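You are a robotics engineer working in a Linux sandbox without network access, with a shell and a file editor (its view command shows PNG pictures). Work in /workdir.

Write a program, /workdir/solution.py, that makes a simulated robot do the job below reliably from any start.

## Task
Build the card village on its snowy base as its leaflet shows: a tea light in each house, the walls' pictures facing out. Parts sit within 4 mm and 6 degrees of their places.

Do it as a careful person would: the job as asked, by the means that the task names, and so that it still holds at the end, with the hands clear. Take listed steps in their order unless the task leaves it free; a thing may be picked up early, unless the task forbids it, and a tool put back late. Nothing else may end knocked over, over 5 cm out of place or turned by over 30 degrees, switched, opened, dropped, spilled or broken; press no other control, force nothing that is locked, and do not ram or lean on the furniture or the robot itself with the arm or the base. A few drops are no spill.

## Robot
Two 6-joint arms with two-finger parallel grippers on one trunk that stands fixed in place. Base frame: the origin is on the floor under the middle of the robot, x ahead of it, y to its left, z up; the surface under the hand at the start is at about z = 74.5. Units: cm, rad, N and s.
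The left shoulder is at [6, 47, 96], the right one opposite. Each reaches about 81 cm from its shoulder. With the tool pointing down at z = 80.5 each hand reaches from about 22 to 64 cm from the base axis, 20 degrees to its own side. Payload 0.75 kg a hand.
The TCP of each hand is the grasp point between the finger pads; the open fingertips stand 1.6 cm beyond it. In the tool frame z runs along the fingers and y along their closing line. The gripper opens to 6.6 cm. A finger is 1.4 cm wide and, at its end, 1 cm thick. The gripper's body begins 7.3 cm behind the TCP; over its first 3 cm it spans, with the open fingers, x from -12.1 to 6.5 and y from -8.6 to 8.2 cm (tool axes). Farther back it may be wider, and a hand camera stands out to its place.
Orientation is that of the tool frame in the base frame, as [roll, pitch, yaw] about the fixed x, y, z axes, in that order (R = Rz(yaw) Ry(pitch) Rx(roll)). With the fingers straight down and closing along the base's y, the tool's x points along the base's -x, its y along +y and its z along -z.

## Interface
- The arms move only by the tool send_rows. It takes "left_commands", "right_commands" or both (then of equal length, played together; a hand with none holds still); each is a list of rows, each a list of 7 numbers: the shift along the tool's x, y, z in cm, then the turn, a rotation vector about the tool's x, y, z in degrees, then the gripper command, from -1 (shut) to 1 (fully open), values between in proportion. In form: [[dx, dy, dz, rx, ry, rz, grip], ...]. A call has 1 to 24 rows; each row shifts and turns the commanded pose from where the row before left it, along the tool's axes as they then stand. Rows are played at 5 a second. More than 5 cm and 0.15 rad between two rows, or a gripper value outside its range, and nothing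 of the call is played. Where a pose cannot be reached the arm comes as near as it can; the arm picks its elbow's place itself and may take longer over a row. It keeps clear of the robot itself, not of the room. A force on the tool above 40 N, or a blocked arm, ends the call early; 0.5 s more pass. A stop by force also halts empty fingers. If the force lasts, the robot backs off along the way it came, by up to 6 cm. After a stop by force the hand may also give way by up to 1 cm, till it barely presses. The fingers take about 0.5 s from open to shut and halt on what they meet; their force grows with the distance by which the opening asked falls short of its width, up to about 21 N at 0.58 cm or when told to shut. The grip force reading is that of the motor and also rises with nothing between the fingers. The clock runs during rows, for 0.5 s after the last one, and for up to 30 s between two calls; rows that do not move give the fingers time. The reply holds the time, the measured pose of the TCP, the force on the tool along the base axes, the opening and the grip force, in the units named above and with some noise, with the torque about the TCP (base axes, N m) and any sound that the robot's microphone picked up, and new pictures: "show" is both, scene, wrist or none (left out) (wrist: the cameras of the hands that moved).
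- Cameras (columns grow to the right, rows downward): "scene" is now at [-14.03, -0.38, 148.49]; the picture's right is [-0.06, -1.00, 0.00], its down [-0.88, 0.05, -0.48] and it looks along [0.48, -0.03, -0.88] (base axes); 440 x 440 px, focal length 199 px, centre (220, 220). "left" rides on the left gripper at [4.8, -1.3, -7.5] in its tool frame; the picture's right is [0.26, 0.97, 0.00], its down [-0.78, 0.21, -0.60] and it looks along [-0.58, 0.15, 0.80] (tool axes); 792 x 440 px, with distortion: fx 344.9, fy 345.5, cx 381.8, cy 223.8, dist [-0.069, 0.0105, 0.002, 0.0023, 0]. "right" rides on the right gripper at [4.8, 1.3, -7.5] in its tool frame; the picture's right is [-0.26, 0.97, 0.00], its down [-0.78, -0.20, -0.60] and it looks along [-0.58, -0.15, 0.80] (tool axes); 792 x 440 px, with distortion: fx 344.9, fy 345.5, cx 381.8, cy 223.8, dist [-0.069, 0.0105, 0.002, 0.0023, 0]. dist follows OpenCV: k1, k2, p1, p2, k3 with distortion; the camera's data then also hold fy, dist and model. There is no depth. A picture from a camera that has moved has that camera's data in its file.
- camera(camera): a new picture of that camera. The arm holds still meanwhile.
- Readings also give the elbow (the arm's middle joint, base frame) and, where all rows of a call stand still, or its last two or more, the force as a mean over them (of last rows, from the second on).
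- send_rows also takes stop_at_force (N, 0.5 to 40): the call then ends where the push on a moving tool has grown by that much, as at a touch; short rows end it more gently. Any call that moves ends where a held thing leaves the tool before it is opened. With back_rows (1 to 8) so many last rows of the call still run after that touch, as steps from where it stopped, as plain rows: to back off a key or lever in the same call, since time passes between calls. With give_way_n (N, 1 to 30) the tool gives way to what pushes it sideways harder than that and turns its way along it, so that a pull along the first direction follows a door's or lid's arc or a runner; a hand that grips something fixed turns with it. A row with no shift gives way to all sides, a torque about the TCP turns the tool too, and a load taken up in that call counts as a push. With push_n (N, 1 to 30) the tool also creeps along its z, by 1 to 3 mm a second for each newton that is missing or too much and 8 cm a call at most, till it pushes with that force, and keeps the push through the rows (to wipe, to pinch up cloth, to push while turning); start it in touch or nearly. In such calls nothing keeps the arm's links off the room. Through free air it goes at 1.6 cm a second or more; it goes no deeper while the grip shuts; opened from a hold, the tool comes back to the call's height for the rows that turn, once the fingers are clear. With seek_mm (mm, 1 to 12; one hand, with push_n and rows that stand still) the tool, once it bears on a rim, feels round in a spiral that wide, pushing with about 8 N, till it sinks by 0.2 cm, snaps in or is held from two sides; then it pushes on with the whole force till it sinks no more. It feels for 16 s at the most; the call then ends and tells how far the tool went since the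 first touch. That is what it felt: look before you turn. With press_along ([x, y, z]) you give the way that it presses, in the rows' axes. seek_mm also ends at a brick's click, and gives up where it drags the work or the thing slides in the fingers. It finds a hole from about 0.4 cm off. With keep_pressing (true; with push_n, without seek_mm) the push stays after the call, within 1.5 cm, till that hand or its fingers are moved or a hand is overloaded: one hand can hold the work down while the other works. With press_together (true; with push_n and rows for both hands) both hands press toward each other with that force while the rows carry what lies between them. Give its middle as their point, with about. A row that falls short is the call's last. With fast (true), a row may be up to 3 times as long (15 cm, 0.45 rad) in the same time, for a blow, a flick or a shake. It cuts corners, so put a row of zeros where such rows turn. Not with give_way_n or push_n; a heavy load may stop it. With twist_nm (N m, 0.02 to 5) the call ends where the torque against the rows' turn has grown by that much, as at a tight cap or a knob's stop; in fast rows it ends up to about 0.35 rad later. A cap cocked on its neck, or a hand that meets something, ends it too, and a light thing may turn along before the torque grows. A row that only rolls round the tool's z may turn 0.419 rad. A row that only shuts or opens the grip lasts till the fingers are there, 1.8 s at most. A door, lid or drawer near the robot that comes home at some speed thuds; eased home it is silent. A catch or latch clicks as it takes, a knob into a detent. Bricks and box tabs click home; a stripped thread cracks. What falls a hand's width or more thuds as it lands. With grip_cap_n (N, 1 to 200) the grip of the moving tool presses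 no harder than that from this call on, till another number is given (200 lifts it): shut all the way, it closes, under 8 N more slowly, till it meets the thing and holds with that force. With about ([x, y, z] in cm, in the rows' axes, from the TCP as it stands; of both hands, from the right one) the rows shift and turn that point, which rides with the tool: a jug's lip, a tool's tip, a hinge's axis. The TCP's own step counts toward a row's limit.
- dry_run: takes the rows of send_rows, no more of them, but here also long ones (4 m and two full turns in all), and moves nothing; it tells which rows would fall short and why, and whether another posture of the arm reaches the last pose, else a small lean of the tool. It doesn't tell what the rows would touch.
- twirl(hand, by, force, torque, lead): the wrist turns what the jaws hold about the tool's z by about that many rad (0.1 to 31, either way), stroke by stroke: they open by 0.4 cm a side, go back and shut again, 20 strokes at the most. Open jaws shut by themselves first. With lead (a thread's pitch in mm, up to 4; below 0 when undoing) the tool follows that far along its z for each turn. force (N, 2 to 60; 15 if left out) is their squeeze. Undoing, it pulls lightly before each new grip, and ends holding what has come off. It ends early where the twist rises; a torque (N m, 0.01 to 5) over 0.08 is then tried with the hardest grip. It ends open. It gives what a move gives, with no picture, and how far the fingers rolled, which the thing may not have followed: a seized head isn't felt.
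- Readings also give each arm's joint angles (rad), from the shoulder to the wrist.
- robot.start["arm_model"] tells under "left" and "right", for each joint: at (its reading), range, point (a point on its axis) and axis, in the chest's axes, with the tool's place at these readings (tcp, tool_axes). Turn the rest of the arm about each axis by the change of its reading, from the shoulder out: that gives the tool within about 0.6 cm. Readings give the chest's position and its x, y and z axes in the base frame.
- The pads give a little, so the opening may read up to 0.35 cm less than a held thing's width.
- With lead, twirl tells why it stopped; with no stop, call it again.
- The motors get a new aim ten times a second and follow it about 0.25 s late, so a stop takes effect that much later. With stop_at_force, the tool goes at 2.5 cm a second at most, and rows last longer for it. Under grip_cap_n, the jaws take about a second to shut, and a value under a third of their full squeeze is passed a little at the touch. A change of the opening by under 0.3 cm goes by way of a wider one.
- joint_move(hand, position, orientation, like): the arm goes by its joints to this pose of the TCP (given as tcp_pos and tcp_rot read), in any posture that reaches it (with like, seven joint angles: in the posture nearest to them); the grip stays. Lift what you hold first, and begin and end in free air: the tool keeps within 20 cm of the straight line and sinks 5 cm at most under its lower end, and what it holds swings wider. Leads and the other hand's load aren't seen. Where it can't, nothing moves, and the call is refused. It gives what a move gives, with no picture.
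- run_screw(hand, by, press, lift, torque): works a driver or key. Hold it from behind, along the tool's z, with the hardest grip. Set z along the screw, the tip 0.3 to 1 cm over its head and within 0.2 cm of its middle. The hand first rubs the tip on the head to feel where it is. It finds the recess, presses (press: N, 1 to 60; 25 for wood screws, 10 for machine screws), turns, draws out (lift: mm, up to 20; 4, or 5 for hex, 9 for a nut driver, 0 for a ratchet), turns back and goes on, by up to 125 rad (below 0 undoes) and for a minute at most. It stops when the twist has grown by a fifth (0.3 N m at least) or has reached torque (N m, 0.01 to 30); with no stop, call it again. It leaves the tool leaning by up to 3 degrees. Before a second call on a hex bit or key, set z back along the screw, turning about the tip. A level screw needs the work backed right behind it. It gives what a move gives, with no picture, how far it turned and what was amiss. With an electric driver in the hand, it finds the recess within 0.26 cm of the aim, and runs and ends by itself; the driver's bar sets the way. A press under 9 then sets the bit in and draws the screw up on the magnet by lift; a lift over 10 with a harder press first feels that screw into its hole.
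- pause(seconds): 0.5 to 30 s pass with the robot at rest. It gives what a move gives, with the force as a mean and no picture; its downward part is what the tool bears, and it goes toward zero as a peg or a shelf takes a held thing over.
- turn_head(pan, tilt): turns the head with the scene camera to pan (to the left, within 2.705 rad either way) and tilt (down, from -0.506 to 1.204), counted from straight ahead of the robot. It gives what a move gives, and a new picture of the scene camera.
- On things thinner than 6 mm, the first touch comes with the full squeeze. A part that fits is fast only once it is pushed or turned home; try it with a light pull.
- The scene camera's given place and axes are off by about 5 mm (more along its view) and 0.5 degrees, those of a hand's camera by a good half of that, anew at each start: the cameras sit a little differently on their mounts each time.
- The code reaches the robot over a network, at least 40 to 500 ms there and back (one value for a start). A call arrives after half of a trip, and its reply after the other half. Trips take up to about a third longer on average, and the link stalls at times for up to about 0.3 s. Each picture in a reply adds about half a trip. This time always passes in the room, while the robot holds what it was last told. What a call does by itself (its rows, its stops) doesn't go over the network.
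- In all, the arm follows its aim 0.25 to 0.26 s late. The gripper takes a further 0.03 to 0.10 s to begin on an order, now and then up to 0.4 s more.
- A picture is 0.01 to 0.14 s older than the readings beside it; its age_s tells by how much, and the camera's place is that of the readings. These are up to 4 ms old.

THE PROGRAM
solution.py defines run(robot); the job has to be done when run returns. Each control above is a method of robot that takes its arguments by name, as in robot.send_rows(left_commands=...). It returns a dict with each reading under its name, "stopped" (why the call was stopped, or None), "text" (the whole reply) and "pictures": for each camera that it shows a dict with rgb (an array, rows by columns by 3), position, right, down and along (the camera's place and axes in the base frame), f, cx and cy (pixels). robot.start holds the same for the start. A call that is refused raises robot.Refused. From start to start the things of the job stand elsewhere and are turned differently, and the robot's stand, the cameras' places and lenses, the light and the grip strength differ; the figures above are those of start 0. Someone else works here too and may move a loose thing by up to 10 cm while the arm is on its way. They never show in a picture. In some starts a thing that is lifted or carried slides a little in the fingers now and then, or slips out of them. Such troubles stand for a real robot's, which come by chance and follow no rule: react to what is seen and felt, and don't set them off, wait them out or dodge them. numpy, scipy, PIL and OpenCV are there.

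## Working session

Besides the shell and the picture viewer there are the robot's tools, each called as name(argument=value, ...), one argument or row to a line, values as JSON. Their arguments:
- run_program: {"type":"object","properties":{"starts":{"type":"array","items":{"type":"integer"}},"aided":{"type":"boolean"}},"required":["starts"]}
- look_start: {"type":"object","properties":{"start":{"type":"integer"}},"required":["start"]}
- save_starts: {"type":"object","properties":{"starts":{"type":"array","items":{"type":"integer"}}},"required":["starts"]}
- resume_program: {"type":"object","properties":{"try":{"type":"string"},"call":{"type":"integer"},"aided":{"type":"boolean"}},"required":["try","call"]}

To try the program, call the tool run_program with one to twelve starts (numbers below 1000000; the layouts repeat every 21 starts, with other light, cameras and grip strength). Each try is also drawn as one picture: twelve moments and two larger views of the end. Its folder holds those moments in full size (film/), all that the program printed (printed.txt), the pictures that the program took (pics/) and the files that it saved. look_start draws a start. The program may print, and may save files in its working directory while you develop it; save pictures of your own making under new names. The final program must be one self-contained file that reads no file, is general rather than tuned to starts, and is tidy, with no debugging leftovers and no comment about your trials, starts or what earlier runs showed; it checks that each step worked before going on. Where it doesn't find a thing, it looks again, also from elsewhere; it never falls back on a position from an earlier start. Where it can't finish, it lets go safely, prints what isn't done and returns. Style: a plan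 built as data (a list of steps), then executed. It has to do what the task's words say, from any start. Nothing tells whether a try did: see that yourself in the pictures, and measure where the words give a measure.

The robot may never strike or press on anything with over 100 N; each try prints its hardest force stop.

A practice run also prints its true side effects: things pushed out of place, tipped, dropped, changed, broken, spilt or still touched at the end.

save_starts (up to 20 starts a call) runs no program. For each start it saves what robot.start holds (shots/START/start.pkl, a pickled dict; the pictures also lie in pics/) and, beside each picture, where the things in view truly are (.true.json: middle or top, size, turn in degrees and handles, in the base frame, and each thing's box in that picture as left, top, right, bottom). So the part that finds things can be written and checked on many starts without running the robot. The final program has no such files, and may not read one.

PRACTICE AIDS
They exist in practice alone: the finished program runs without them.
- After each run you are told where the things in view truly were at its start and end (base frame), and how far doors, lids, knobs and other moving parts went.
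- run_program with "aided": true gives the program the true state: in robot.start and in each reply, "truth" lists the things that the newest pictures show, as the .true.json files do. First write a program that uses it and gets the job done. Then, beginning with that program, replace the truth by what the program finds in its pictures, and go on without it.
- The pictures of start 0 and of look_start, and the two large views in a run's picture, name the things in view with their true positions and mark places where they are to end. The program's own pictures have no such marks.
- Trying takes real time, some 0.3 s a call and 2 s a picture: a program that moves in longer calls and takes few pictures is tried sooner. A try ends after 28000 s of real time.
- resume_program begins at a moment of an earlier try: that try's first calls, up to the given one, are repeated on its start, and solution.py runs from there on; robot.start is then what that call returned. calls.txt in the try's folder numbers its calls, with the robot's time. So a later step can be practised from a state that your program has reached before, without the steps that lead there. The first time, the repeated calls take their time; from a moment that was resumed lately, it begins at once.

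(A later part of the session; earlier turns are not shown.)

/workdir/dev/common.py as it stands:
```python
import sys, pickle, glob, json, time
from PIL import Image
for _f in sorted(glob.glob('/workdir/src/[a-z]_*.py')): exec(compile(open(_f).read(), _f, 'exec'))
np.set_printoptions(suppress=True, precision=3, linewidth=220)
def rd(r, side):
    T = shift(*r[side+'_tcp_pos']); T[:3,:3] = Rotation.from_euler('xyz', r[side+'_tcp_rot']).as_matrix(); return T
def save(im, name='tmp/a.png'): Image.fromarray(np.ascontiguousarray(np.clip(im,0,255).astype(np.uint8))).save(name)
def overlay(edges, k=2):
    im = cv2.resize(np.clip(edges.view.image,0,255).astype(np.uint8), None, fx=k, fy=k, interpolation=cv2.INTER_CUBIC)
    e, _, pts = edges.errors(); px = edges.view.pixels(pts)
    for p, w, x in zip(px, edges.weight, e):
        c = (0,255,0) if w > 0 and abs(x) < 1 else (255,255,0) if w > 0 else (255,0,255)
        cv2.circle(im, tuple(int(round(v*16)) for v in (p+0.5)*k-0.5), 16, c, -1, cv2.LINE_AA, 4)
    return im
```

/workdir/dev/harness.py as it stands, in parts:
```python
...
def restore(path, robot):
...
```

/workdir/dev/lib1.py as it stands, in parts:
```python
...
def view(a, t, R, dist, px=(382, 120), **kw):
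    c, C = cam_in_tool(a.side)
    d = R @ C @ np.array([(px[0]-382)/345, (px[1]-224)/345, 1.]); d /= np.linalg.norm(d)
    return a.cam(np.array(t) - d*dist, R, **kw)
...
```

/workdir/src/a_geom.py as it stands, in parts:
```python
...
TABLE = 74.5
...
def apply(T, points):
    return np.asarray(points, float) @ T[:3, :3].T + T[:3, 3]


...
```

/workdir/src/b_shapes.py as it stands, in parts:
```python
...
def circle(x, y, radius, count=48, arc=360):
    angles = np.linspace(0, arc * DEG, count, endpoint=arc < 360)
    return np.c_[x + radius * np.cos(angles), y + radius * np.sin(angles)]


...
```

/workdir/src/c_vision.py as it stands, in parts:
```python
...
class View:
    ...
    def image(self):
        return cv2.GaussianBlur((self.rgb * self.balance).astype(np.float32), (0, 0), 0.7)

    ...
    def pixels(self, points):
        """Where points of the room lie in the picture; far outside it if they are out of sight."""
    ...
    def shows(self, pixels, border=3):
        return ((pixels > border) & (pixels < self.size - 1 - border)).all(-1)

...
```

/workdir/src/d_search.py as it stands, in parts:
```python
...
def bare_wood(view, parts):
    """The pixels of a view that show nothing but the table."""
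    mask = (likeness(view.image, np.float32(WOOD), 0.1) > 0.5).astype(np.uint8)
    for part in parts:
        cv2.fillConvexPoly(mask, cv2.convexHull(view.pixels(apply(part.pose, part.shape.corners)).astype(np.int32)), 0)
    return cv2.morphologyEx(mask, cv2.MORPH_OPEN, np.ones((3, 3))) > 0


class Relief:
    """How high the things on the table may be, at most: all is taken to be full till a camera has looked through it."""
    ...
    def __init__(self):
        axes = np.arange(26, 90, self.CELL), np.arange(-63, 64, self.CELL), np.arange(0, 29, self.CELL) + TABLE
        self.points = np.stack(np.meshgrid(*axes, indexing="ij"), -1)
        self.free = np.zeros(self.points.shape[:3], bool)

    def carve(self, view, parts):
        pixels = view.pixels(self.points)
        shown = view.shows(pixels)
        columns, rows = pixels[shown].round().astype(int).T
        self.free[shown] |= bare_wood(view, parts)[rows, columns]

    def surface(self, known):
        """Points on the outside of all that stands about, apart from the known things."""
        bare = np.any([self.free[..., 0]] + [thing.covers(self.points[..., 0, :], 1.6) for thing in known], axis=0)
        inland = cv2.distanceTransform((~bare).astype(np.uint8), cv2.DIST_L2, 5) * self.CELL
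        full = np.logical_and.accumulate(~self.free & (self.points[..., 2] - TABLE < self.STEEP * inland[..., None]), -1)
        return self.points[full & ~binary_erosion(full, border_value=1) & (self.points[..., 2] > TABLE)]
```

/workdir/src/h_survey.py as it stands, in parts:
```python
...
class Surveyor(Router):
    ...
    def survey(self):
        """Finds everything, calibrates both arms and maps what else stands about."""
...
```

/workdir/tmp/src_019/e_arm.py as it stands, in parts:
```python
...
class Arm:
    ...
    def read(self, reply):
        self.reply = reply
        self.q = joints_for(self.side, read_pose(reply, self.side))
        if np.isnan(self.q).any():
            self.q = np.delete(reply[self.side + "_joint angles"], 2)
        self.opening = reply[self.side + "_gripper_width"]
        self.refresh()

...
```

run_program(
  starts=[0,1,2,3,10,12,16,17],
)

```text
start 0: the program ran to its end; ended at 312 s after 79 calls; force stops 0; side effects: none; picture: runs/020_start0/film.png
truly, at the start (base frame, cm): village base middle [36.4, -2.8, 75.4], turned -81.0 degrees; battery tea light middle [64.0, 9.4, 76.3], turned 20.0 degrees; snowy roof middle [41.1, 21.0, 77.5], turned -87.0 degrees; door wall middle [49.8, -6.3, 79.6], turned -90.0 degrees; gable wall middle [56.1, 0.0, 79.6], turned -90.0 degrees; window wall middle [50.0, 18.9, 78.0], turned -90.0 degrees; window wall middle [49.7, -23.1, 78.0], turned -90.0 degrees; battery tea light middle [32.0, -27.8, 76.3], turned -111.0 degrees; snowy roof middle [40.5, -25.5, 77.5], turned -95.0 degrees; door wall middle [56.2, 16.8, 80.6], turned -90.0 degrees; gable wall middle [56.0, -16.8, 80.6], turned -90.0 degrees; window wall middle [56.0, -8.4, 79.0], turned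 -90.0 degrees; window wall middle [49.9, 2.1, 79.0], turned -90.0 degrees; short fir half middle [50.0, 10.5, 78.5], turned -90.0 degrees; tall fir half middle [56.1, 8.4, 79.7], turned -90.0 degrees; short fir half middle [49.8, -14.7, 78.5], turned -90.0 degrees
truly, at the end (base frame, cm): village base middle [36.4, -2.8, 75.4], turned -81.0 degrees; battery tea light middle [64.0, 9.4, 76.3], turned 20.0 degrees; snowy roof middle [41.1, 21.0, 77.5], turned -87.0 degrees; door wall middle [49.8, -6.3, 79.6], turned -90.0 degrees; gable wall middle [56.1, 0.0, 79.6], turned -90.0 degrees; window wall middle [50.0, 18.9, 78.0], turned -90.0 degrees; window wall middle [49.7, -23.1, 78.0], turned -90.0 degrees; battery tea light middle [32.0, -27.8, 76.3], turned -111.0 degrees; snowy roof middle [40.5, -25.5, 77.5], turned -95.0 degrees; door wall middle [56.2, 16.8, 80.6], turned -90.0 degrees; gable wall middle [56.0, -16.8, 80.6], turned -90.0 degrees; window wall middle [56.0, -8.4, 79.0], turned -90.0 degrees; window wall middle [49.9, 2.1, 79.0], turned -90.0 degrees; short fir half middle [50.0, 10.5, 78.5], turned -90.0 degrees; tall fir half middle [56.1, 8.4, 79.7], turned -90.0 degrees; short fir half middle [49.8, -14.7, 78.5], turned -90.0 degrees
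[('base', [36.3, -2.2], -81), ('rack', [52.8, -2.5], -90), ('light', [31.8, -27.2], 7), ('light', [63.9, 10.0], 0), ('roof', [41.0, 21.6], 93), ('roof', [40.3, -24.9], 85)] 2050
calls 79 real 398 pic 44 move 221 cpu 57 MB 290

start 1: the program ran to its end; ended at 311 s after 76 calls; force stops 0; side effects: none; picture: runs/020_start1/film.png
truly, at the start (base frame, cm): village base middle [37.0, 4.2, 75.4], turned -87.0 degrees; battery tea light middle [34.3, 27.0, 76.3], turned 174.0 degrees; snowy roof middle [42.2, 26.2, 77.5], turned -90.0 degrees; door wall middle [51.9, -0.2, 79.6], turned -90.0 degrees; gable wall middle [58.1, 6.2, 79.6], turned -90.0 degrees; window wall middle [51.9, 25.0, 78.0], turned -90.0 degrees; window wall middle [51.9, -17.0, 78.0], turned -90.0 degrees; battery tea light middle [65.8, -12.9, 76.3], turned -165.0 degrees; snowy roof middle [36.9, -22.4, 77.5], turned 164.0 degrees; door wall middle [58.1, 23.0, 80.6], turned -90.0 degrees; gable wall middle [58.1, -10.6, 80.6], turned -90.0 degrees; window wall middle [58.1, -2.2, 79.0], turned -90.0 degrees; window wall middle [51.9, 8.2, 79.0], turned -90.0 degrees; short fir half middle [51.9, 16.6, 78.5], turned -90.0 degrees; tall fir half middle [58.1, 14.6, 79.7], turned -90.0 degrees; short fir half middle [51.9, -8.6, 78.5], turned -90.0 degrees
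truly, at the end (base frame, cm): village base middle [37.0, 4.2, 75.4], turned -87.0 degrees; battery tea light middle [34.3, 27.0, 76.3], turned 174.0 degrees; snowy roof middle [42.2, 26.2, 77.5], turned -90.0 degrees; door wall middle [51.9, -0.2, 79.6], turned -90.0 degrees; gable wall middle [58.1, 6.2, 79.6], turned -90.0 degrees; window wall middle [51.9, 25.0, 78.0], turned -90.0 degrees; window wall middle [51.9, -17.0, 78.0], turned -90.0 degrees; battery tea light middle [65.8, -12.9, 76.3], turned -165.0 degrees; snowy roof middle [36.9, -22.4, 77.5], turned 164.0 degrees; door wall middle [58.1, 23.0, 80.6], turned -90.0 degrees; gable wall middle [58.1, -10.6, 80.6], turned -90.0 degrees; window wall middle [58.1, -2.2, 79.0], turned -90.0 degrees; window wall middle [51.9, 8.2, 79.0], turned -90.0 degrees; short fir half middle [51.9, 16.6, 78.5], turned -90.0 degrees; tall fir half middle [58.1, 14.6, 79.7], turned -90.0 degrees; short fir half middle [51.9, -8.6, 78.5], turned -90.0 degrees
[('base', [37.9, 4.5], -87), ('rack', [55.8, 3.5], -90), ('light', [35.0, 27.5], 3), ('light', [66.7, -12.3], 0), ('roof', [42.9, 26.7], 90), ('roof', [37.9, -21.9], 164)] 2260
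calls 76 real 412 pic 48 move 219 cpu 61 MB 291

start 2: the program ran to its end; ended at 282 s after 73 calls; force stops 0; side effects: none; picture: runs/020_start2/film.png
truly, at the start (base frame, cm): village base middle [34.2, -14.3, 75.4], turned -90.0 degrees; battery tea light middle [28.3, 10.6, 76.3], turned 54.0 degrees; snowy roof middle [37.0, 9.6, 77.5], turned -99.0 degrees; door wall middle [52.7, -17.8, 79.6], turned -89.0 degrees; gable wall middle [58.8, -11.3, 79.6], turned -89.0 degrees; window wall middle [52.4, 7.4, 78.0], turned -89.0 degrees; window wall middle [52.9, -34.6, 78.0], turned -89.0 degrees; battery tea light middle [45.6, -15.2, 76.3], turned 81.0 degrees; snowy roof middle [67.3, -22.7, 77.5], turned 172.0 degrees; door wall middle [58.6, 5.5, 80.6], turned -89.0 degrees; gable wall middle [59.0, -28.1, 80.6], turned -89.0 degrees; window wall middle [58.9, -19.7, 79.0], turned -89.0 degrees; window wall middle [52.6, -9.4, 79.0], turned -89.0 degrees; short fir half middle [52.5, -1.0, 78.5], turned -89.0 degrees; tall fir half middle [58.7, -2.9, 79.7], turned -89.0 degrees; short fir half middle [52.8, -26.2, 78.5], turned -89.0 degrees
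truly, at the end (base frame, cm): village base middle [34.2, -14.3, 75.4], turned -90.0 degrees; battery tea light middle [28.3, 10.6, 76.3], turned 54.0 degrees; snowy roof middle [37.0, 9.6, 77.5], turned -99.0 degrees; door wall middle [52.7, -17.8, 79.6], turned -89.0 degrees; gable wall middle [58.8, -11.3, 79.6], turned -89.0 degrees; window wall middle [52.4, 7.4, 78.0], turned -89.0 degrees; window wall middle [52.9, -34.6, 78.0], turned -89.0 degrees; battery tea light middle [45.6, -15.2, 76.3], turned 81.0 degrees; snowy roof middle [67.3, -22.7, 77.5], turned 172.0 degrees; door wall middle [58.6, 5.5, 80.6], turned -89.0 degrees; gable wall middle [59.0, -28.1, 80.6], turned -89.0 degrees; window wall middle [58.9, -19.7, 79.0], turned -89.0 degrees; window wall middle [52.6, -9.4, 79.0], turned -89.0 degrees; short fir half middle [52.5, -1.0, 78.5], turned -89.0 degrees; tall fir half middle [58.7, -2.9, 79.7], turned -89.0 degrees; short fir half middle [52.8, -26.2, 78.5], turned -89.0 degrees
[('base', [33.9, -15.0], -90), ('rack', [55.4, -15.5], -90), ('light', [45.2, -16.1], -4), ('light', [28.2, 9.8], -2), ('roof', [36.9, 8.8], 81), ('roof', [67.0, -23.8], 171)] 1665
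calls 73 real 378 pic 46 move 188 cpu 61 MB 290

start 3: the program ran to its end; ended at 335 s after 79 calls; force stops 0; side effects: none; picture: runs/020_start3/film.png
truly, at the start (base frame, cm): village base middle [36.7, -12.3, 75.4], turned -96.0 degrees; battery tea light middle [33.2, 9.7, 76.3], turned 112.0 degrees; snowy roof middle [42.2, 11.2, 77.5], turned -90.0 degrees; door wall middle [52.9, -14.4, 79.6], turned -98.0 degrees; gable wall middle [59.9, -9.0, 79.6], turned -98.0 degrees; window wall middle [56.5, 10.5, 78.0], turned -98.0 degrees; window wall middle [50.4, -31.1, 78.0], turned -98.0 degrees; battery tea light middle [31.3, -35.8, 76.3], turned -17.0 degrees; snowy roof middle [42.2, -35.2, 77.5], turned -90.0 degrees; door wall middle [62.4, 7.6, 80.6], turned -98.0 degrees; gable wall middle [57.5, -25.6, 80.6], turned -98.0 degrees; window wall middle [58.7, -17.3, 79.0], turned -98.0 degrees; window wall middle [54.1, -6.1, 79.0], turned -98.0 degrees; short fir half middle [55.3, 2.2, 78.5], turned -98.0 degrees; tall fir half middle [61.1, -0.7, 79.7], turned -98.0 degrees; short fir half middle [51.6, -22.7, 78.5], turned -98.0 degrees
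truly, at the end (base frame, cm): village base middle [36.7, -12.3, 75.4], turned -96.0 degrees; battery tea light middle [33.2, 9.7, 76.3], turned 112.0 degrees; snowy roof middle [42.2, 11.2, 77.5], turned -90.0 degrees; door wall middle [52.9, -14.4, 79.6], turned -98.0 degrees; gable wall middle [59.9, -9.0, 79.6], turned -98.0 degrees; window wall middle [56.5, 10.5, 78.0], turned -98.0 degrees; window wall middle [50.4, -31.1, 78.0], turned -98.0 degrees; battery tea light middle [31.3, -35.8, 76.3], turned -17.0 degrees; snowy roof middle [42.2, -35.2, 77.5], turned -90.0 degrees; door wall middle [62.4, 7.6, 80.6], turned -98.0 degrees; gable wall middle [57.5, -25.6, 80.6], turned -98.0 degrees; window wall middle [58.7, -17.3, 79.0], turned -98.0 degrees; window wall middle [54.1, -6.1, 79.0], turned -98.0 degrees; short fir half middle [55.3, 2.2, 78.5], turned -98.0 degrees; tall fir half middle [61.1, -0.7, 79.7], turned -98.0 degrees; short fir half middle [51.6, -22.7, 78.5], turned -98.0 degrees
[('base', [37.8, -12.8], -96), ('rack', [57.4, -12.2], -98), ('light', [34.2, 9.1], -5), ('light', [32.2, -36.3], 1), ('roof', [43.1, -35.7], 90), ('roof', [43.2, 10.7], 90)] 1528
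calls 79 real 415 pic 46 move 235 cpu 59 MB 291

start 10: the program ran to its end; ended at 360 s after 84 calls; force stops 0; side effects: none; picture: runs/020_start10/film.png
truly, at the start (base frame, cm): village base middle [34.7, -8.8, 75.4], turned -96.0 degrees; battery tea light middle [36.9, 14.7, 76.3], turned -157.0 degrees; snowy roof middle [66.4, 11.4, 77.5], turned -156.0 degrees; door wall middle [51.9, -10.2, 79.6], turned -90.0 degrees; gable wall middle [58.1, -3.8, 79.6], turned -90.0 degrees; window wall middle [51.9, 15.0, 78.0], turned -90.0 degrees; window wall middle [51.9, -27.0, 78.0], turned -90.0 degrees; battery tea light middle [33.5, -34.8, 76.3], turned 86.0 degrees; snowy roof middle [43.1, -32.3, 77.5], turned 157.0 degrees; door wall middle [58.1, 13.0, 80.6], turned -90.0 degrees; gable wall middle [58.1, -20.6, 80.6], turned -90.0 degrees; window wall middle [58.1, -12.2, 79.0], turned -90.0 degrees; window wall middle [51.9, -1.8, 79.0], turned -90.0 degrees; short fir half middle [51.9, 6.6, 78.5], turned -90.0 degrees; tall fir half middle [58.1, 4.6, 79.7], turned -90.0 degrees; short fir half middle [51.9, -18.6, 78.5], turned -90.0 degrees
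truly, at the end (base frame, cm): village base middle [34.7, -8.8, 75.4], turned -96.0 degrees; battery tea light middle [36.9, 14.7, 76.3], turned -157.0 degrees; snowy roof middle [66.4, 11.4, 77.5], turned -156.0 degrees; door wall middle [51.9, -10.2, 79.6], turned -90.0 degrees; gable wall middle [58.1, -3.8, 79.6], turned -90.0 degrees; window wall middle [51.9, 15.0, 78.0], turned -90.0 degrees; window wall middle [51.9, -27.0, 78.0], turned -90.0 degrees; battery tea light middle [33.5, -34.8, 76.3], turned 86.0 degrees; snowy roof middle [43.1, -32.3, 77.5], turned 157.0 degrees; door wall middle [58.1, 13.0, 80.6], turned -90.0 degrees; gable wall middle [58.1, -20.6, 80.6], turned -90.0 degrees; window wall middle [58.1, -12.2, 79.0], turned -90.0 degrees; window wall middle [51.9, -1.8, 79.0], turned -90.0 degrees; short fir half middle [51.9, 6.6, 78.5], turned -90.0 degrees; tall fir half middle [58.1, 4.6, 79.7], turned -90.0 degrees; short fir half middle [51.9, -18.6, 78.5], turned -90.0 degrees
[('base', [34.7, -8.7], -96), ('rack', [55.0, -6.9], -90), ('light', [33.6, -34.7], 0), ('light', [36.9, 14.8], 5), ('roof', [43.3, -32.2], 157), ('roof', [66.4, 11.6], 25)] 2079
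calls 84 real 441 pic 49 move 234 cpu 74 MB 303

start 12: the program ran to its end; ended at 296 s after 76 calls; force stops 0; side effects: none; picture: runs/020_start12/film.png
truly, at the start (base frame, cm): village base middle [35.8, -3.8, 75.4], turned -101.0 degrees; battery tea light middle [27.0, 20.8, 76.3], turned -178.0 degrees; snowy roof middle [38.9, 20.3, 77.5], turned 76.0 degrees; door wall middle [48.6, -3.6, 79.6], turned -92.0 degrees; gable wall middle [55.0, 2.6, 79.6], turned -92.0 degrees; window wall middle [49.3, 21.6, 78.0], turned -92.0 degrees; window wall middle [48.1, -20.4, 78.0], turned -92.0 degrees; battery tea light middle [69.9, -22.5, 76.3], turned 95.0 degrees; snowy roof middle [33.8, -27.7, 77.5], turned 3.0 degrees; door wall middle [55.4, 19.4, 80.6], turned -92.0 degrees; gable wall middle [54.5, -14.2, 80.6], turned -92.0 degrees; window wall middle [54.7, -5.8, 79.0], turned -92.0 degrees; window wall middle [48.8, 4.8, 79.0], turned -92.0 degrees; short fir half middle [49.0, 13.2, 78.5], turned -92.0 degrees; tall fir half middle [55.2, 11.0, 79.7], turned -92.0 degrees; short fir half middle [48.3, -12.0, 78.5], turned -92.0 degrees
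truly, at the end (base frame, cm): village base middle [35.8, -3.8, 75.4], turned -101.0 degrees; battery tea light middle [27.0, 20.8, 76.3], turned -178.0 degrees; snowy roof middle [38.9, 20.3, 77.5], turned 76.0 degrees; door wall middle [48.6, -3.6, 79.6], turned -92.0 degrees; gable wall middle [55.0, 2.6, 79.6], turned -92.0 degrees; window wall middle [49.3, 21.6, 78.0], turned -92.0 degrees; window wall middle [48.1, -20.4, 78.0], turned -92.0 degrees; battery tea light middle [69.9, -22.5, 76.3], turned 95.0 degrees; snowy roof middle [33.8, -27.7, 77.5], turned 3.0 degrees; door wall middle [55.4, 19.4, 80.6], turned -92.0 degrees; gable wall middle [54.5, -14.2, 80.6], turned -92.0 degrees; window wall middle [54.7, -5.8, 79.0], turned -92.0 degrees; window wall middle [48.8, 4.8, 79.0], turned -92.0 degrees; short fir half middle [49.0, 13.2, 78.5], turned -92.0 degrees; tall fir half middle [55.2, 11.0, 79.7], turned -92.0 degrees; short fir half middle [48.3, -12.0, 78.5], turned -92.0 degrees
[('base', [36.2, -3.4], -101), ('rack', [52.2, -0.3], -92), ('light', [27.5, 21.2], -4), ('light', [70.2, -22.4], -1), ('roof', [39.5, 20.7], 76), ('roof', [33.9, -27.2], -177)] 2012
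calls 76 real 401 pic 47 move 211 cpu 60 MB 292

start 16: the program ran to its end; ended at 282 s after 73 calls; force stops 0; side effects: none; picture: runs/020_start16/film.png
truly, at the start (base frame, cm): village base middle [32.7, 5.0, 75.4], turned -90.0 degrees; battery tea light middle [37.1, 26.5, 76.3], turned -72.0 degrees; snowy roof middle [66.9, 18.0, 77.5], turned -174.0 degrees; door wall middle [51.9, -0.2, 79.6], turned -90.0 degrees; gable wall middle [58.1, 6.2, 79.6], turned -90.0 degrees; window wall middle [51.9, 25.0, 78.0], turned -90.0 degrees; window wall middle [51.9, -17.0, 78.0], turned -90.0 degrees; battery tea light middle [31.2, -19.5, 76.3], turned 94.0 degrees; snowy roof middle [42.4, -17.7, 77.5], turned 7.0 degrees; door wall middle [58.1, 23.0, 80.6], turned -90.0 degrees; gable wall middle [58.1, -10.6, 80.6], turned -90.0 degrees; window wall middle [58.1, -2.2, 79.0], turned -90.0 degrees; window wall middle [51.9, 8.2, 79.0], turned -90.0 degrees; short fir half middle [51.9, 16.6, 78.5], turned -90.0 degrees; tall fir half middle [58.1, 14.6, 79.7], turned -90.0 degrees; short fir half middle [51.9, -8.6, 78.5], turned -90.0 degrees
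truly, at the end (base frame, cm): village base middle [32.7, 5.0, 75.4], turned -90.0 degrees; battery tea light middle [37.1, 26.5, 76.3], turned -72.0 degrees; snowy roof middle [66.9, 18.0, 77.5], turned -174.0 degrees; door wall middle [51.9, -0.2, 79.6], turned -90.0 degrees; gable wall middle [58.1, 6.2, 79.6], turned -90.0 degrees; window wall middle [51.9, 25.0, 78.0], turned -90.0 degrees; window wall middle [51.9, -17.0, 78.0], turned -90.0 degrees; battery tea light middle [31.2, -19.5, 76.3], turned 94.0 degrees; snowy roof middle [42.4, -17.7, 77.5], turned 7.0 degrees; door wall middle [58.1, 23.0, 80.6], turned -90.0 degrees; gable wall middle [58.1, -10.6, 80.6], turned -90.0 degrees; window wall middle [58.1, -2.2, 79.0], turned -90.0 degrees; window wall middle [51.9, 8.2, 79.0], turned -90.0 degrees; short fir half middle [51.9, 16.6, 78.5], turned -90.0 degrees; tall fir half middle [58.1, 14.6, 79.7], turned -90.0 degrees; short fir half middle [51.9, -8.6, 78.5], turned -90.0 degrees
[('base', [33.3, 5.0], -89), ('rack', [55.6, 3.3], -89), ('light', [32.1, -19.5], 7), ('light', [37.4, 26.6], -2), ('roof', [43.2, -17.5], 7), ('roof', [67.4, 18.6], -173)] 2311
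calls 73 real 372 pic 43 move 188 cpu 57 MB 291

start 17: the program ran to its end; ended at 266 s after 70 calls; force stops 0; side effects: none; picture: runs/020_start17/film.png
truly, at the start (base frame, cm): village base middle [33.9, 5.0, 75.4], turned -91.0 degrees; battery tea light middle [29.6, 29.8, 76.3], turned -67.0 degrees; snowy roof middle [42.1, 27.9, 77.5], turned -85.0 degrees; door wall middle [51.9, 4.8, 79.6], turned -90.0 degrees; gable wall middle [58.1, 11.2, 79.6], turned -90.0 degrees; window wall middle [51.9, 30.0, 78.0], turned -90.0 degrees; window wall middle [51.9, -12.0, 78.0], turned -90.0 degrees; battery tea light middle [44.8, 10.6, 76.3], turned 61.0 degrees; snowy roof middle [66.1, -14.2, 77.5], turned -163.0 degrees; door wall middle [58.1, 28.0, 80.6], turned -90.0 degrees; gable wall middle [58.1, -5.6, 80.6], turned -90.0 degrees; window wall middle [58.1, 2.8, 79.0], turned -90.0 degrees; window wall middle [51.9, 13.2, 79.0], turned -90.0 degrees; short fir half middle [51.9, 21.6, 78.5], turned -90.0 degrees; tall fir half middle [58.1, 19.6, 79.7], turned -90.0 degrees; short fir half middle [51.9, -3.6, 78.5], turned -90.0 degrees
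truly, at the end (base frame, cm): village base middle [33.9, 5.0, 75.4], turned -91.0 degrees; battery tea light middle [29.6, 29.8, 76.3], turned -67.0 degrees; snowy roof middle [42.1, 27.9, 77.5], turned -85.0 degrees; door wall middle [51.9, 4.8, 79.6], turned -90.0 degrees; gable wall middle [58.1, 11.2, 79.6], turned -90.0 degrees; window wall middle [51.9, 30.0, 78.0], turned -90.0 degrees; window wall middle [51.9, -12.0, 78.0], turned -90.0 degrees; battery tea light middle [44.8, 10.6, 76.3], turned 61.0 degrees; snowy roof middle [66.1, -14.2, 77.5], turned -163.0 degrees; door wall middle [58.1, 28.0, 80.6], turned -90.0 degrees; gable wall middle [58.1, -5.6, 80.6], turned -90.0 degrees; window wall middle [58.1, 2.8, 79.0], turned -90.0 degrees; window wall middle [51.9, 13.2, 79.0], turned -90.0 degrees; short fir half middle [51.9, 21.6, 78.5], turned -90.0 degrees; tall fir half middle [58.1, 19.6, 79.7], turned -90.0 degrees; short fir half middle [51.9, -3.6, 78.5], turned -90.0 degrees
[('base', [33.2, 6.1], -90), ('rack', [54.3, 9.3], -90), ('light', [44.0, 11.8], -7), ('light', [28.7, 30.9], -6), ('roof', [41.1, 29.1], 96), ('roof', [65.5, -12.8], 17)] 2120
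calls 70 real 304 pic 46 move 171 cpu 53 MB 292
```

```bash
cd /workdir; for s in 0 2 10 12; do echo == $s; grep -E "candidate (light|roof)" runs/020_start$s/notes.txt | awk '{printf "%s %s %s/%s %s %s; ", $3,$4,$5,$6,$7,$8; if (NR%6==0) print ""}'; grep calibrate runs/020_start$s/notes.txt | awk '{printf "%s/%s ", $4,$5}'; echo; done
cat > dev/s4.py <<'EOF'
exec(open('dev/common.py').read()); exec(open('dev/harness.py').read())
class R: n=0
def hmap(b,k=3):
    H=np.zeros((43,85))
    for x,y,z in b.clutter: H[int(round((x-26)/1.5)),int(round((y+63)/1.5))]=max(z-TABLE,H[int(round((x-26)/1.5)),int(round((y+63)/1.5))])
    im=cv2.applyColorMap((H*9).clip(0,255).astype(np.uint8),cv2.COLORMAP_TURBO)[...,::-1].copy(); im[H==0]=40
    im=cv2.resize(im,None,fx=3*k,fy=3*k,interpolation=cv2.INTER_NEAREST)
    for t in b.things:
        p=apply(t.pose,t.shape.corners)[:,1::-1]; p=((p-(-63.75,25.25))*2*k).astype(np.int32)
        cv2.polylines(im,[cv2.convexHull(p)],True,(255,255,255),1)
    return im[::-1,::-1]
if __name__=='__main__':
    ims=[hmap(restore(f'runs/{r}/survey.pkl',R())) for r in sys.argv[1:]]
    save(np.vstack([np.hstack(ims[i:i+2]) for i in range(0,len(ims),2)]),'tmp/b.png')
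EOF
python dev/s4.py 020_start{0,1,2,3,10,12,16,17}
```

```text
== 0
light 0.86 317/329 [31.84 -27.22; light 0.84 264/322 [63.92 9.97; light 0.42 85/314 [38.72 -34.52; light 0.36 124/289 [37.82 -37.19; light 0.36 110/322 [35.74 -34.49; light 0.34 57/316 [35.21 -36.26; 
light 0.84 264/322 [63.92 9.97; light 0.42 86/314 [38.69 -34.53; light 0.36 115/322 [35.77 -34.48; light 0.35 89/277 [38.86 -37.26; light 0.34 45/300 [34.67 -35.61; light 0.28 68/423 [45.83 -26.45; 
roof 0.78 879/958 [40.96 21.64; roof 0.75 883/1001 [40.29 -24.89; roof 0.60 48/340 [40.07 41.42; roof 0.55 258/841 [73.99 5.93; roof 0.53 56/767 [44.00 24.51; roof 0.51 35/682 [37.39 34.37; 
roof 0.75 883/1001 [40.29 -24.89; roof 0.60 52/333 [40.03 41.41; roof 0.58 64/517 [40.00 40.89; roof 0.57 223/772 [73.78 6.87; roof 0.50 41/619 [36.96 34.40; roof 0.50 60/521 [45.57 22.75; 
662/671 661/693 652/713 654/716 500/504 655/727 727/741 687/772 620/680 557/688 707/731 713/757 
== 2
light 0.87 718/745 [45.25 -16.10; light 0.84 719/746 [45.25 -16.10; light 0.84 453/466 [28.19 9.84; light 0.36 133/398 [37.65 -45.86; light 0.33 60/365 [63.59 -52.00; light 0.33 125/399 [38.43 -46.09; 
light 0.84 453/466 [28.19 9.84; light 0.36 141/396 [37.28 -45.86; light 0.36 139/396 [37.28 -45.87; light 0.33 56/364 [63.61 -52.01; light 0.33 130/398 [38.42 -46.11; light 0.25 25/290 [60.94 15.03; 
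roof 0.76 701/899 [66.98 -23.84; roof 0.74 770/859 [36.91 8.83; roof 0.56 261/803 [75.97 -11.19; roof 0.47 52/564 [40.99 23.39; roof 0.47 57/576 [40.86 23.88; roof 0.44 42/580 [44.17 25.56; 
roof 0.76 701/900 [66.98 -23.84; roof 0.55 252/800 [75.89 -11.23; roof 0.47 37/537 [41.52 23.99; roof 0.46 43/558 [42.54 25.33; roof 0.44 40/559 [38.57 23.30; roof 0.44 35/569 [38.43 22.93; 
644/741 549/671 597/758 606/725 585/760 593/754 572/583 739/754 596/761 664/684 636/709 712/749 
== 10
light 0.85 412/441 [33.61 -34.72; light 0.84 256/273 [36.93 14.78; light 0.55 413/441 [33.60 -34.72; light 0.44 53/196 [43.39 35.16; light 0.35 99/432 [39.04 -40.17; light 0.27 55/395 [34.74 -40.45; 
light 0.84 256/273 [36.93 14.78; light 0.44 57/193 [43.38 35.19; light 0.36 106/443 [38.56 -40.10; light 0.28 88/419 [35.73 -40.13; light 0.27 91/462 [47.50 -31.18; light 0.25 22/272 [47.90 16.25; 
roof 0.83 905/1079 [43.28 -32.19; roof 0.70 138/720 [66.16 11.81; roof 0.57 211/691 [76.38 -4.89; roof 0.51 59/515 [39.82 31.05; roof 0.51 34/577 [41.29 30.32; roof 0.50 40/359 [36.63 29.82; 
roof 0.72 123/702 [66.15 11.72; roof 0.57 207/721 [76.10 -4.93; roof 0.51 63/469 [40.15 31.63; roof 0.51 27/521 [40.95 30.58; roof 0.50 63/537 [43.87 35.59; roof 0.50 37/349 [36.51 30.13; 
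roof 0.72 120/703 [66.15 11.72; roof 0.57 206/689 [76.40 -4.88; roof 0.56 103/682 [40.17 31.29; roof 0.55 59/520 [36.40 30.10; roof 0.53 41/753 [41.50 30.18; roof 0.48 52/552 [33.77 31.48; 
roof 0.78 536/737 [66.36 11.59; roof 0.58 261/861 [76.21 -4.90; roof 0.56 103/682 [40.17 31.29; roof 0.55 59/520 [36.40 30.10; roof 0.53 41/753 [41.50 30.18; roof 0.48 52/552 [33.77 31.48; 
697/730 621/671 666/761 692/757 620/677 646/677 622/719 655/680 572/759 571/687 561/673 524/650 
== 12
light 0.85 443/452 [27.52 21.23; light 0.76 291/339 [70.17 -22.42; light 0.76 291/339 [70.17 -22.43; light 0.37 105/336 [39.35 -35.26; light 0.30 75/362 [66.73 -41.95; light 0.28 69/324 [35.48 -36.33; 
light 0.76 291/339 [70.17 -22.42; light 0.76 291/339 [70.17 -22.42; light 0.37 101/336 [39.28 -35.28; light 0.33 39/309 [43.89 40.32; light 0.30 76/362 [66.73 -41.96; light 0.28 66/324 [35.47 -36.35; 
roof 0.81 1107/1236 [39.48 20.74; roof 0.75 648/838 [33.92 -27.24; roof 0.66 115/624 [38.55 42.60; roof 0.61 95/731 [41.10 41.56; roof 0.59 229/840 [71.74 11.36; roof 0.53 71/789 [37.68 29.20; 
roof 0.74 646/838 [33.92 -27.24; roof 0.66 122/616 [38.75 42.57; roof 0.60 100/738 [40.99 41.31; roof 0.58 95/699 [42.17 41.95; roof 0.56 231/751 [71.97 11.92; roof 0.51 39/418 [40.29 24.67; 
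651/740 646/696 677/755 536/537 557/660 659/697 739/752 684/768 567/672 608/674 691/760 630/690 
```

View /workdir/tmp/b.png

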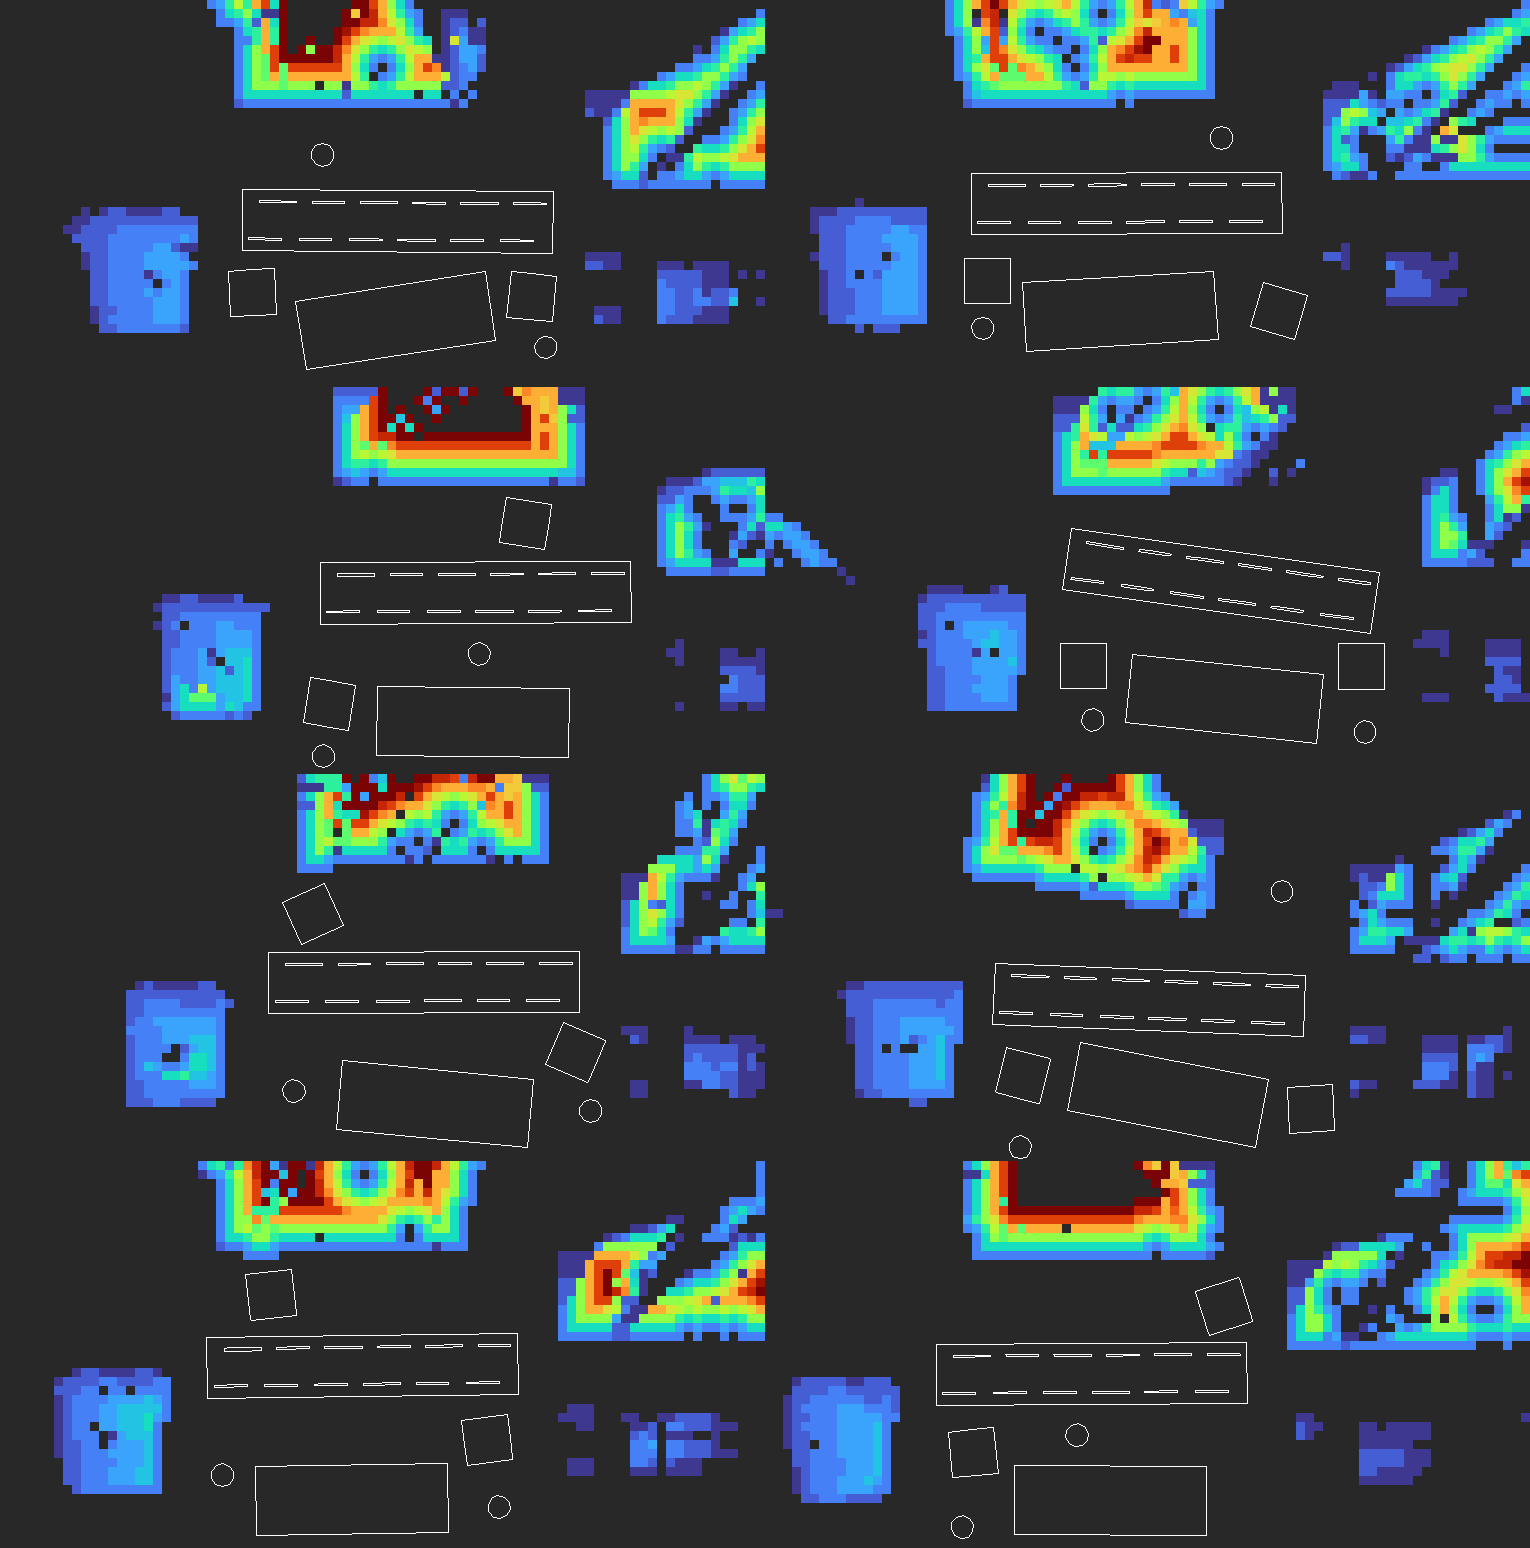

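```bash
cd /workdir; cat > dev/s5.py <<'EOF'
exec(open('dev/common.py').read()); exec(open('dev/harness.py').read())
class R: n=0
b=restore(f'runs/{sys.argv[1]}/survey.pkl',R()); ims=[]
for v in b.views[1:]:
    m=bare_wood(v,b.parts); im=v.image.copy(); im[m]*=(0.5,1,0.5); ims.append(cv2.resize(im,None,fx=0.5,fy=0.5,interpolation=cv2.INTER_AREA)[::-1,::-1])
ims+=[ims[0]*0]*3
save(np.vstack([np.hstack(ims[i:i+4]) for i in range(0,len(ims)-3,4)]),'tmp/b.png')
EOF
python dev/s5.py 020_start1
```

```text
(no output)
```

View /workdir/tmp/b.png

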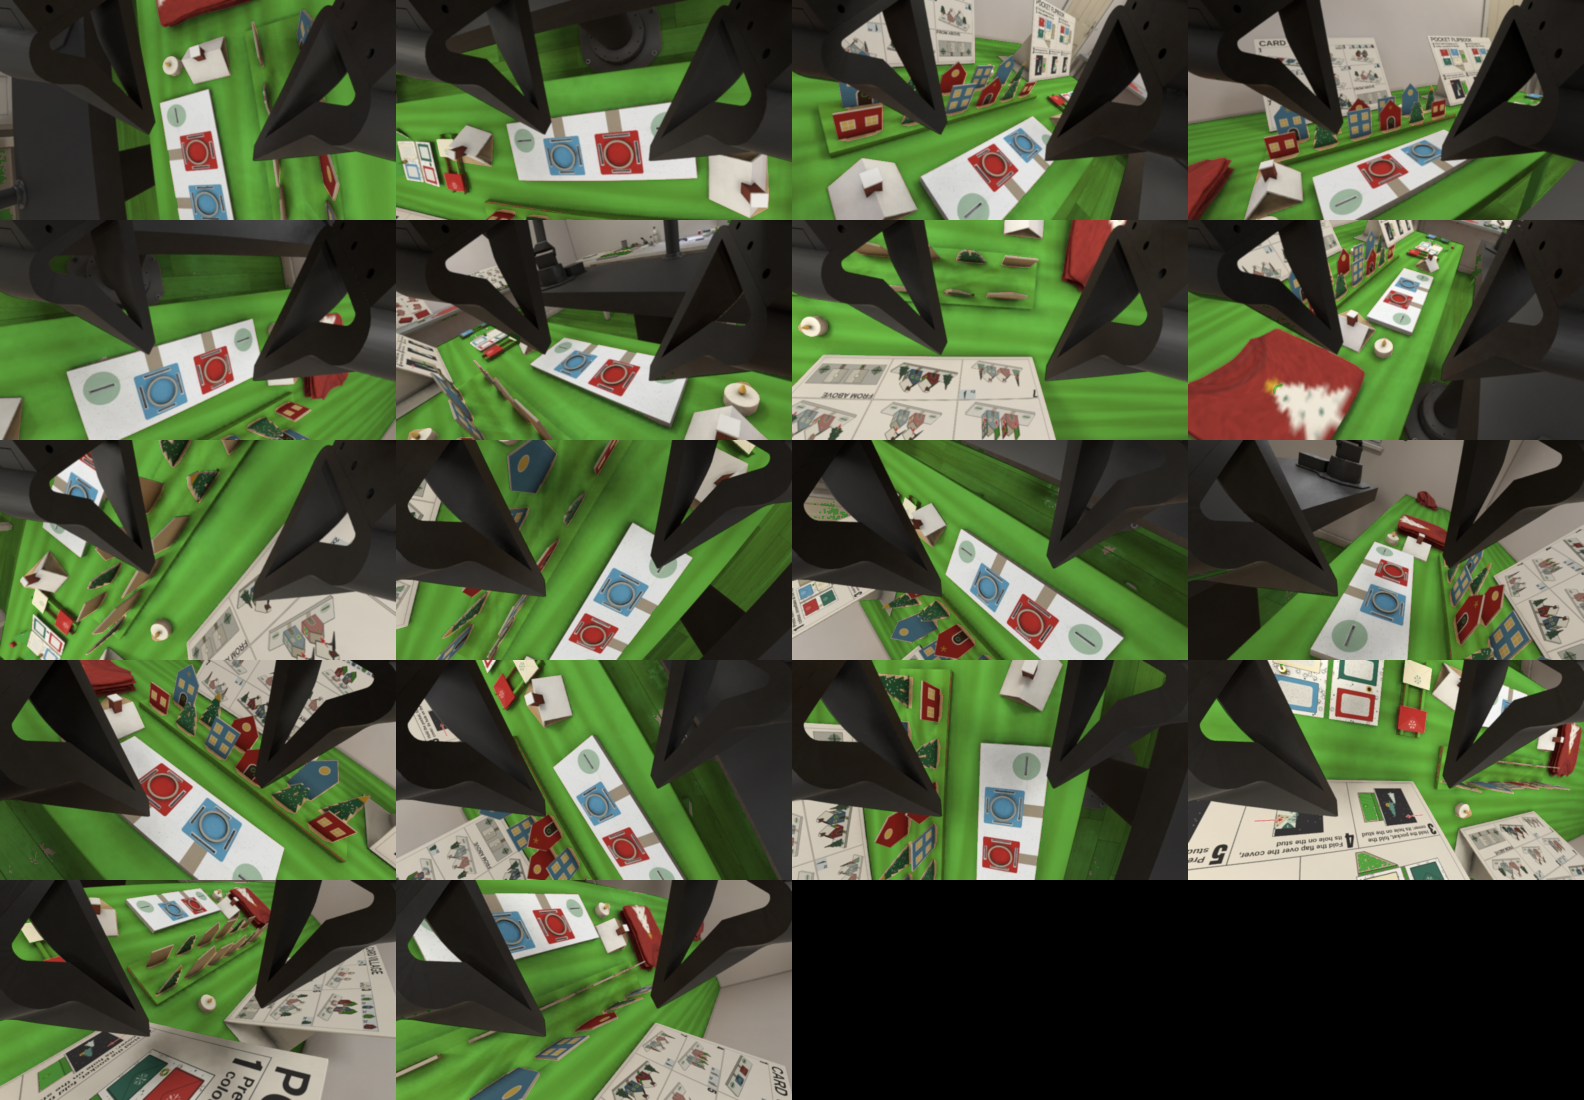

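```bash
cd /workdir; python - <<'EOF'
def sub(f,a,b,n=1):
    s=open(f).read(); assert s.count(a)>=1,(f,a); assert n==0 or s.count(a)==n,(f,a,s.count(a)); open(f,'w').write(s.replace(a,b))
f='src/d_search.py'
sub(f,'''    return cv2.morphologyEx(mask, cv2.MORPH_OPEN, np.ones((3, 3))) > 0
''','''    _, labels, sizes, _ = cv2.connectedComponentsWithStats(cv2.morphologyEx(mask, cv2.MORPH_OPEN, np.ones((3, 3))))
    return (labels > 0) & (sizes[labels, cv2.CC_STAT_AREA] > 0.06 * view.focal.prod())
''')
sub(f,'''        inland = cv2.distanceTransform((~bare).astype(np.uint8), cv2.DIST_L2, 5) * self.CELL
''','''        xs = self.points[..., 0, 0]
        inland = xs - np.maximum.accumulate(np.where(bare, xs, xs.min() - self.CELL))
''')
sub(f,'np.arange(0, 29, self.CELL)','np.arange(0, 37, self.CELL)')
EOF
cat > dev/s6.py <<'EOF'
exec(open('dev/s4.py').read().split('if __name__')[0])
def rechart(b):
    r=Relief()
    for v in b.views: r.carve(v,[p for p in b.parts if p.place.board])
    b.clutter=r.surface(b.things)
if __name__=='__main__':
  ims=[]; ov=[]
  for r in sys.argv[1:]:
    b=restore(f'runs/{r}/survey.pkl',R()); rechart(b); ims.append(hmap(b,2)); print(len(b.clutter))
    if len(ov)<6:
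      for v in sorted(b.views[1:],key=lambda v:-v.shows(v.pixels(b.clutter[b.clutter[:,2]>95])).sum())[:2]:
        im=v.image.clip(0,255).astype(np.uint8).copy()
        for p in v.pixels(b.clutter): cv2.circle(im,(int(p[0]),int(p[1])),1,(255,0,255),-1)
        ov.append(im[::-1,::-1])
  save(np.vstack([np.hstack(ims[i:i+2]) for i in range(0,len(ims),2)]),'tmp/a.png')
  save(np.vstack([np.hstack(ov[i:i+2]) for i in range(0,len(ov),2)]),'tmp/b.png')
EOF
python dev/s6.py 020_start{0,1,2,3,10,12,16,17}
```

```text
2266
2387
1931
2213
2088
2360
2530
2874
```

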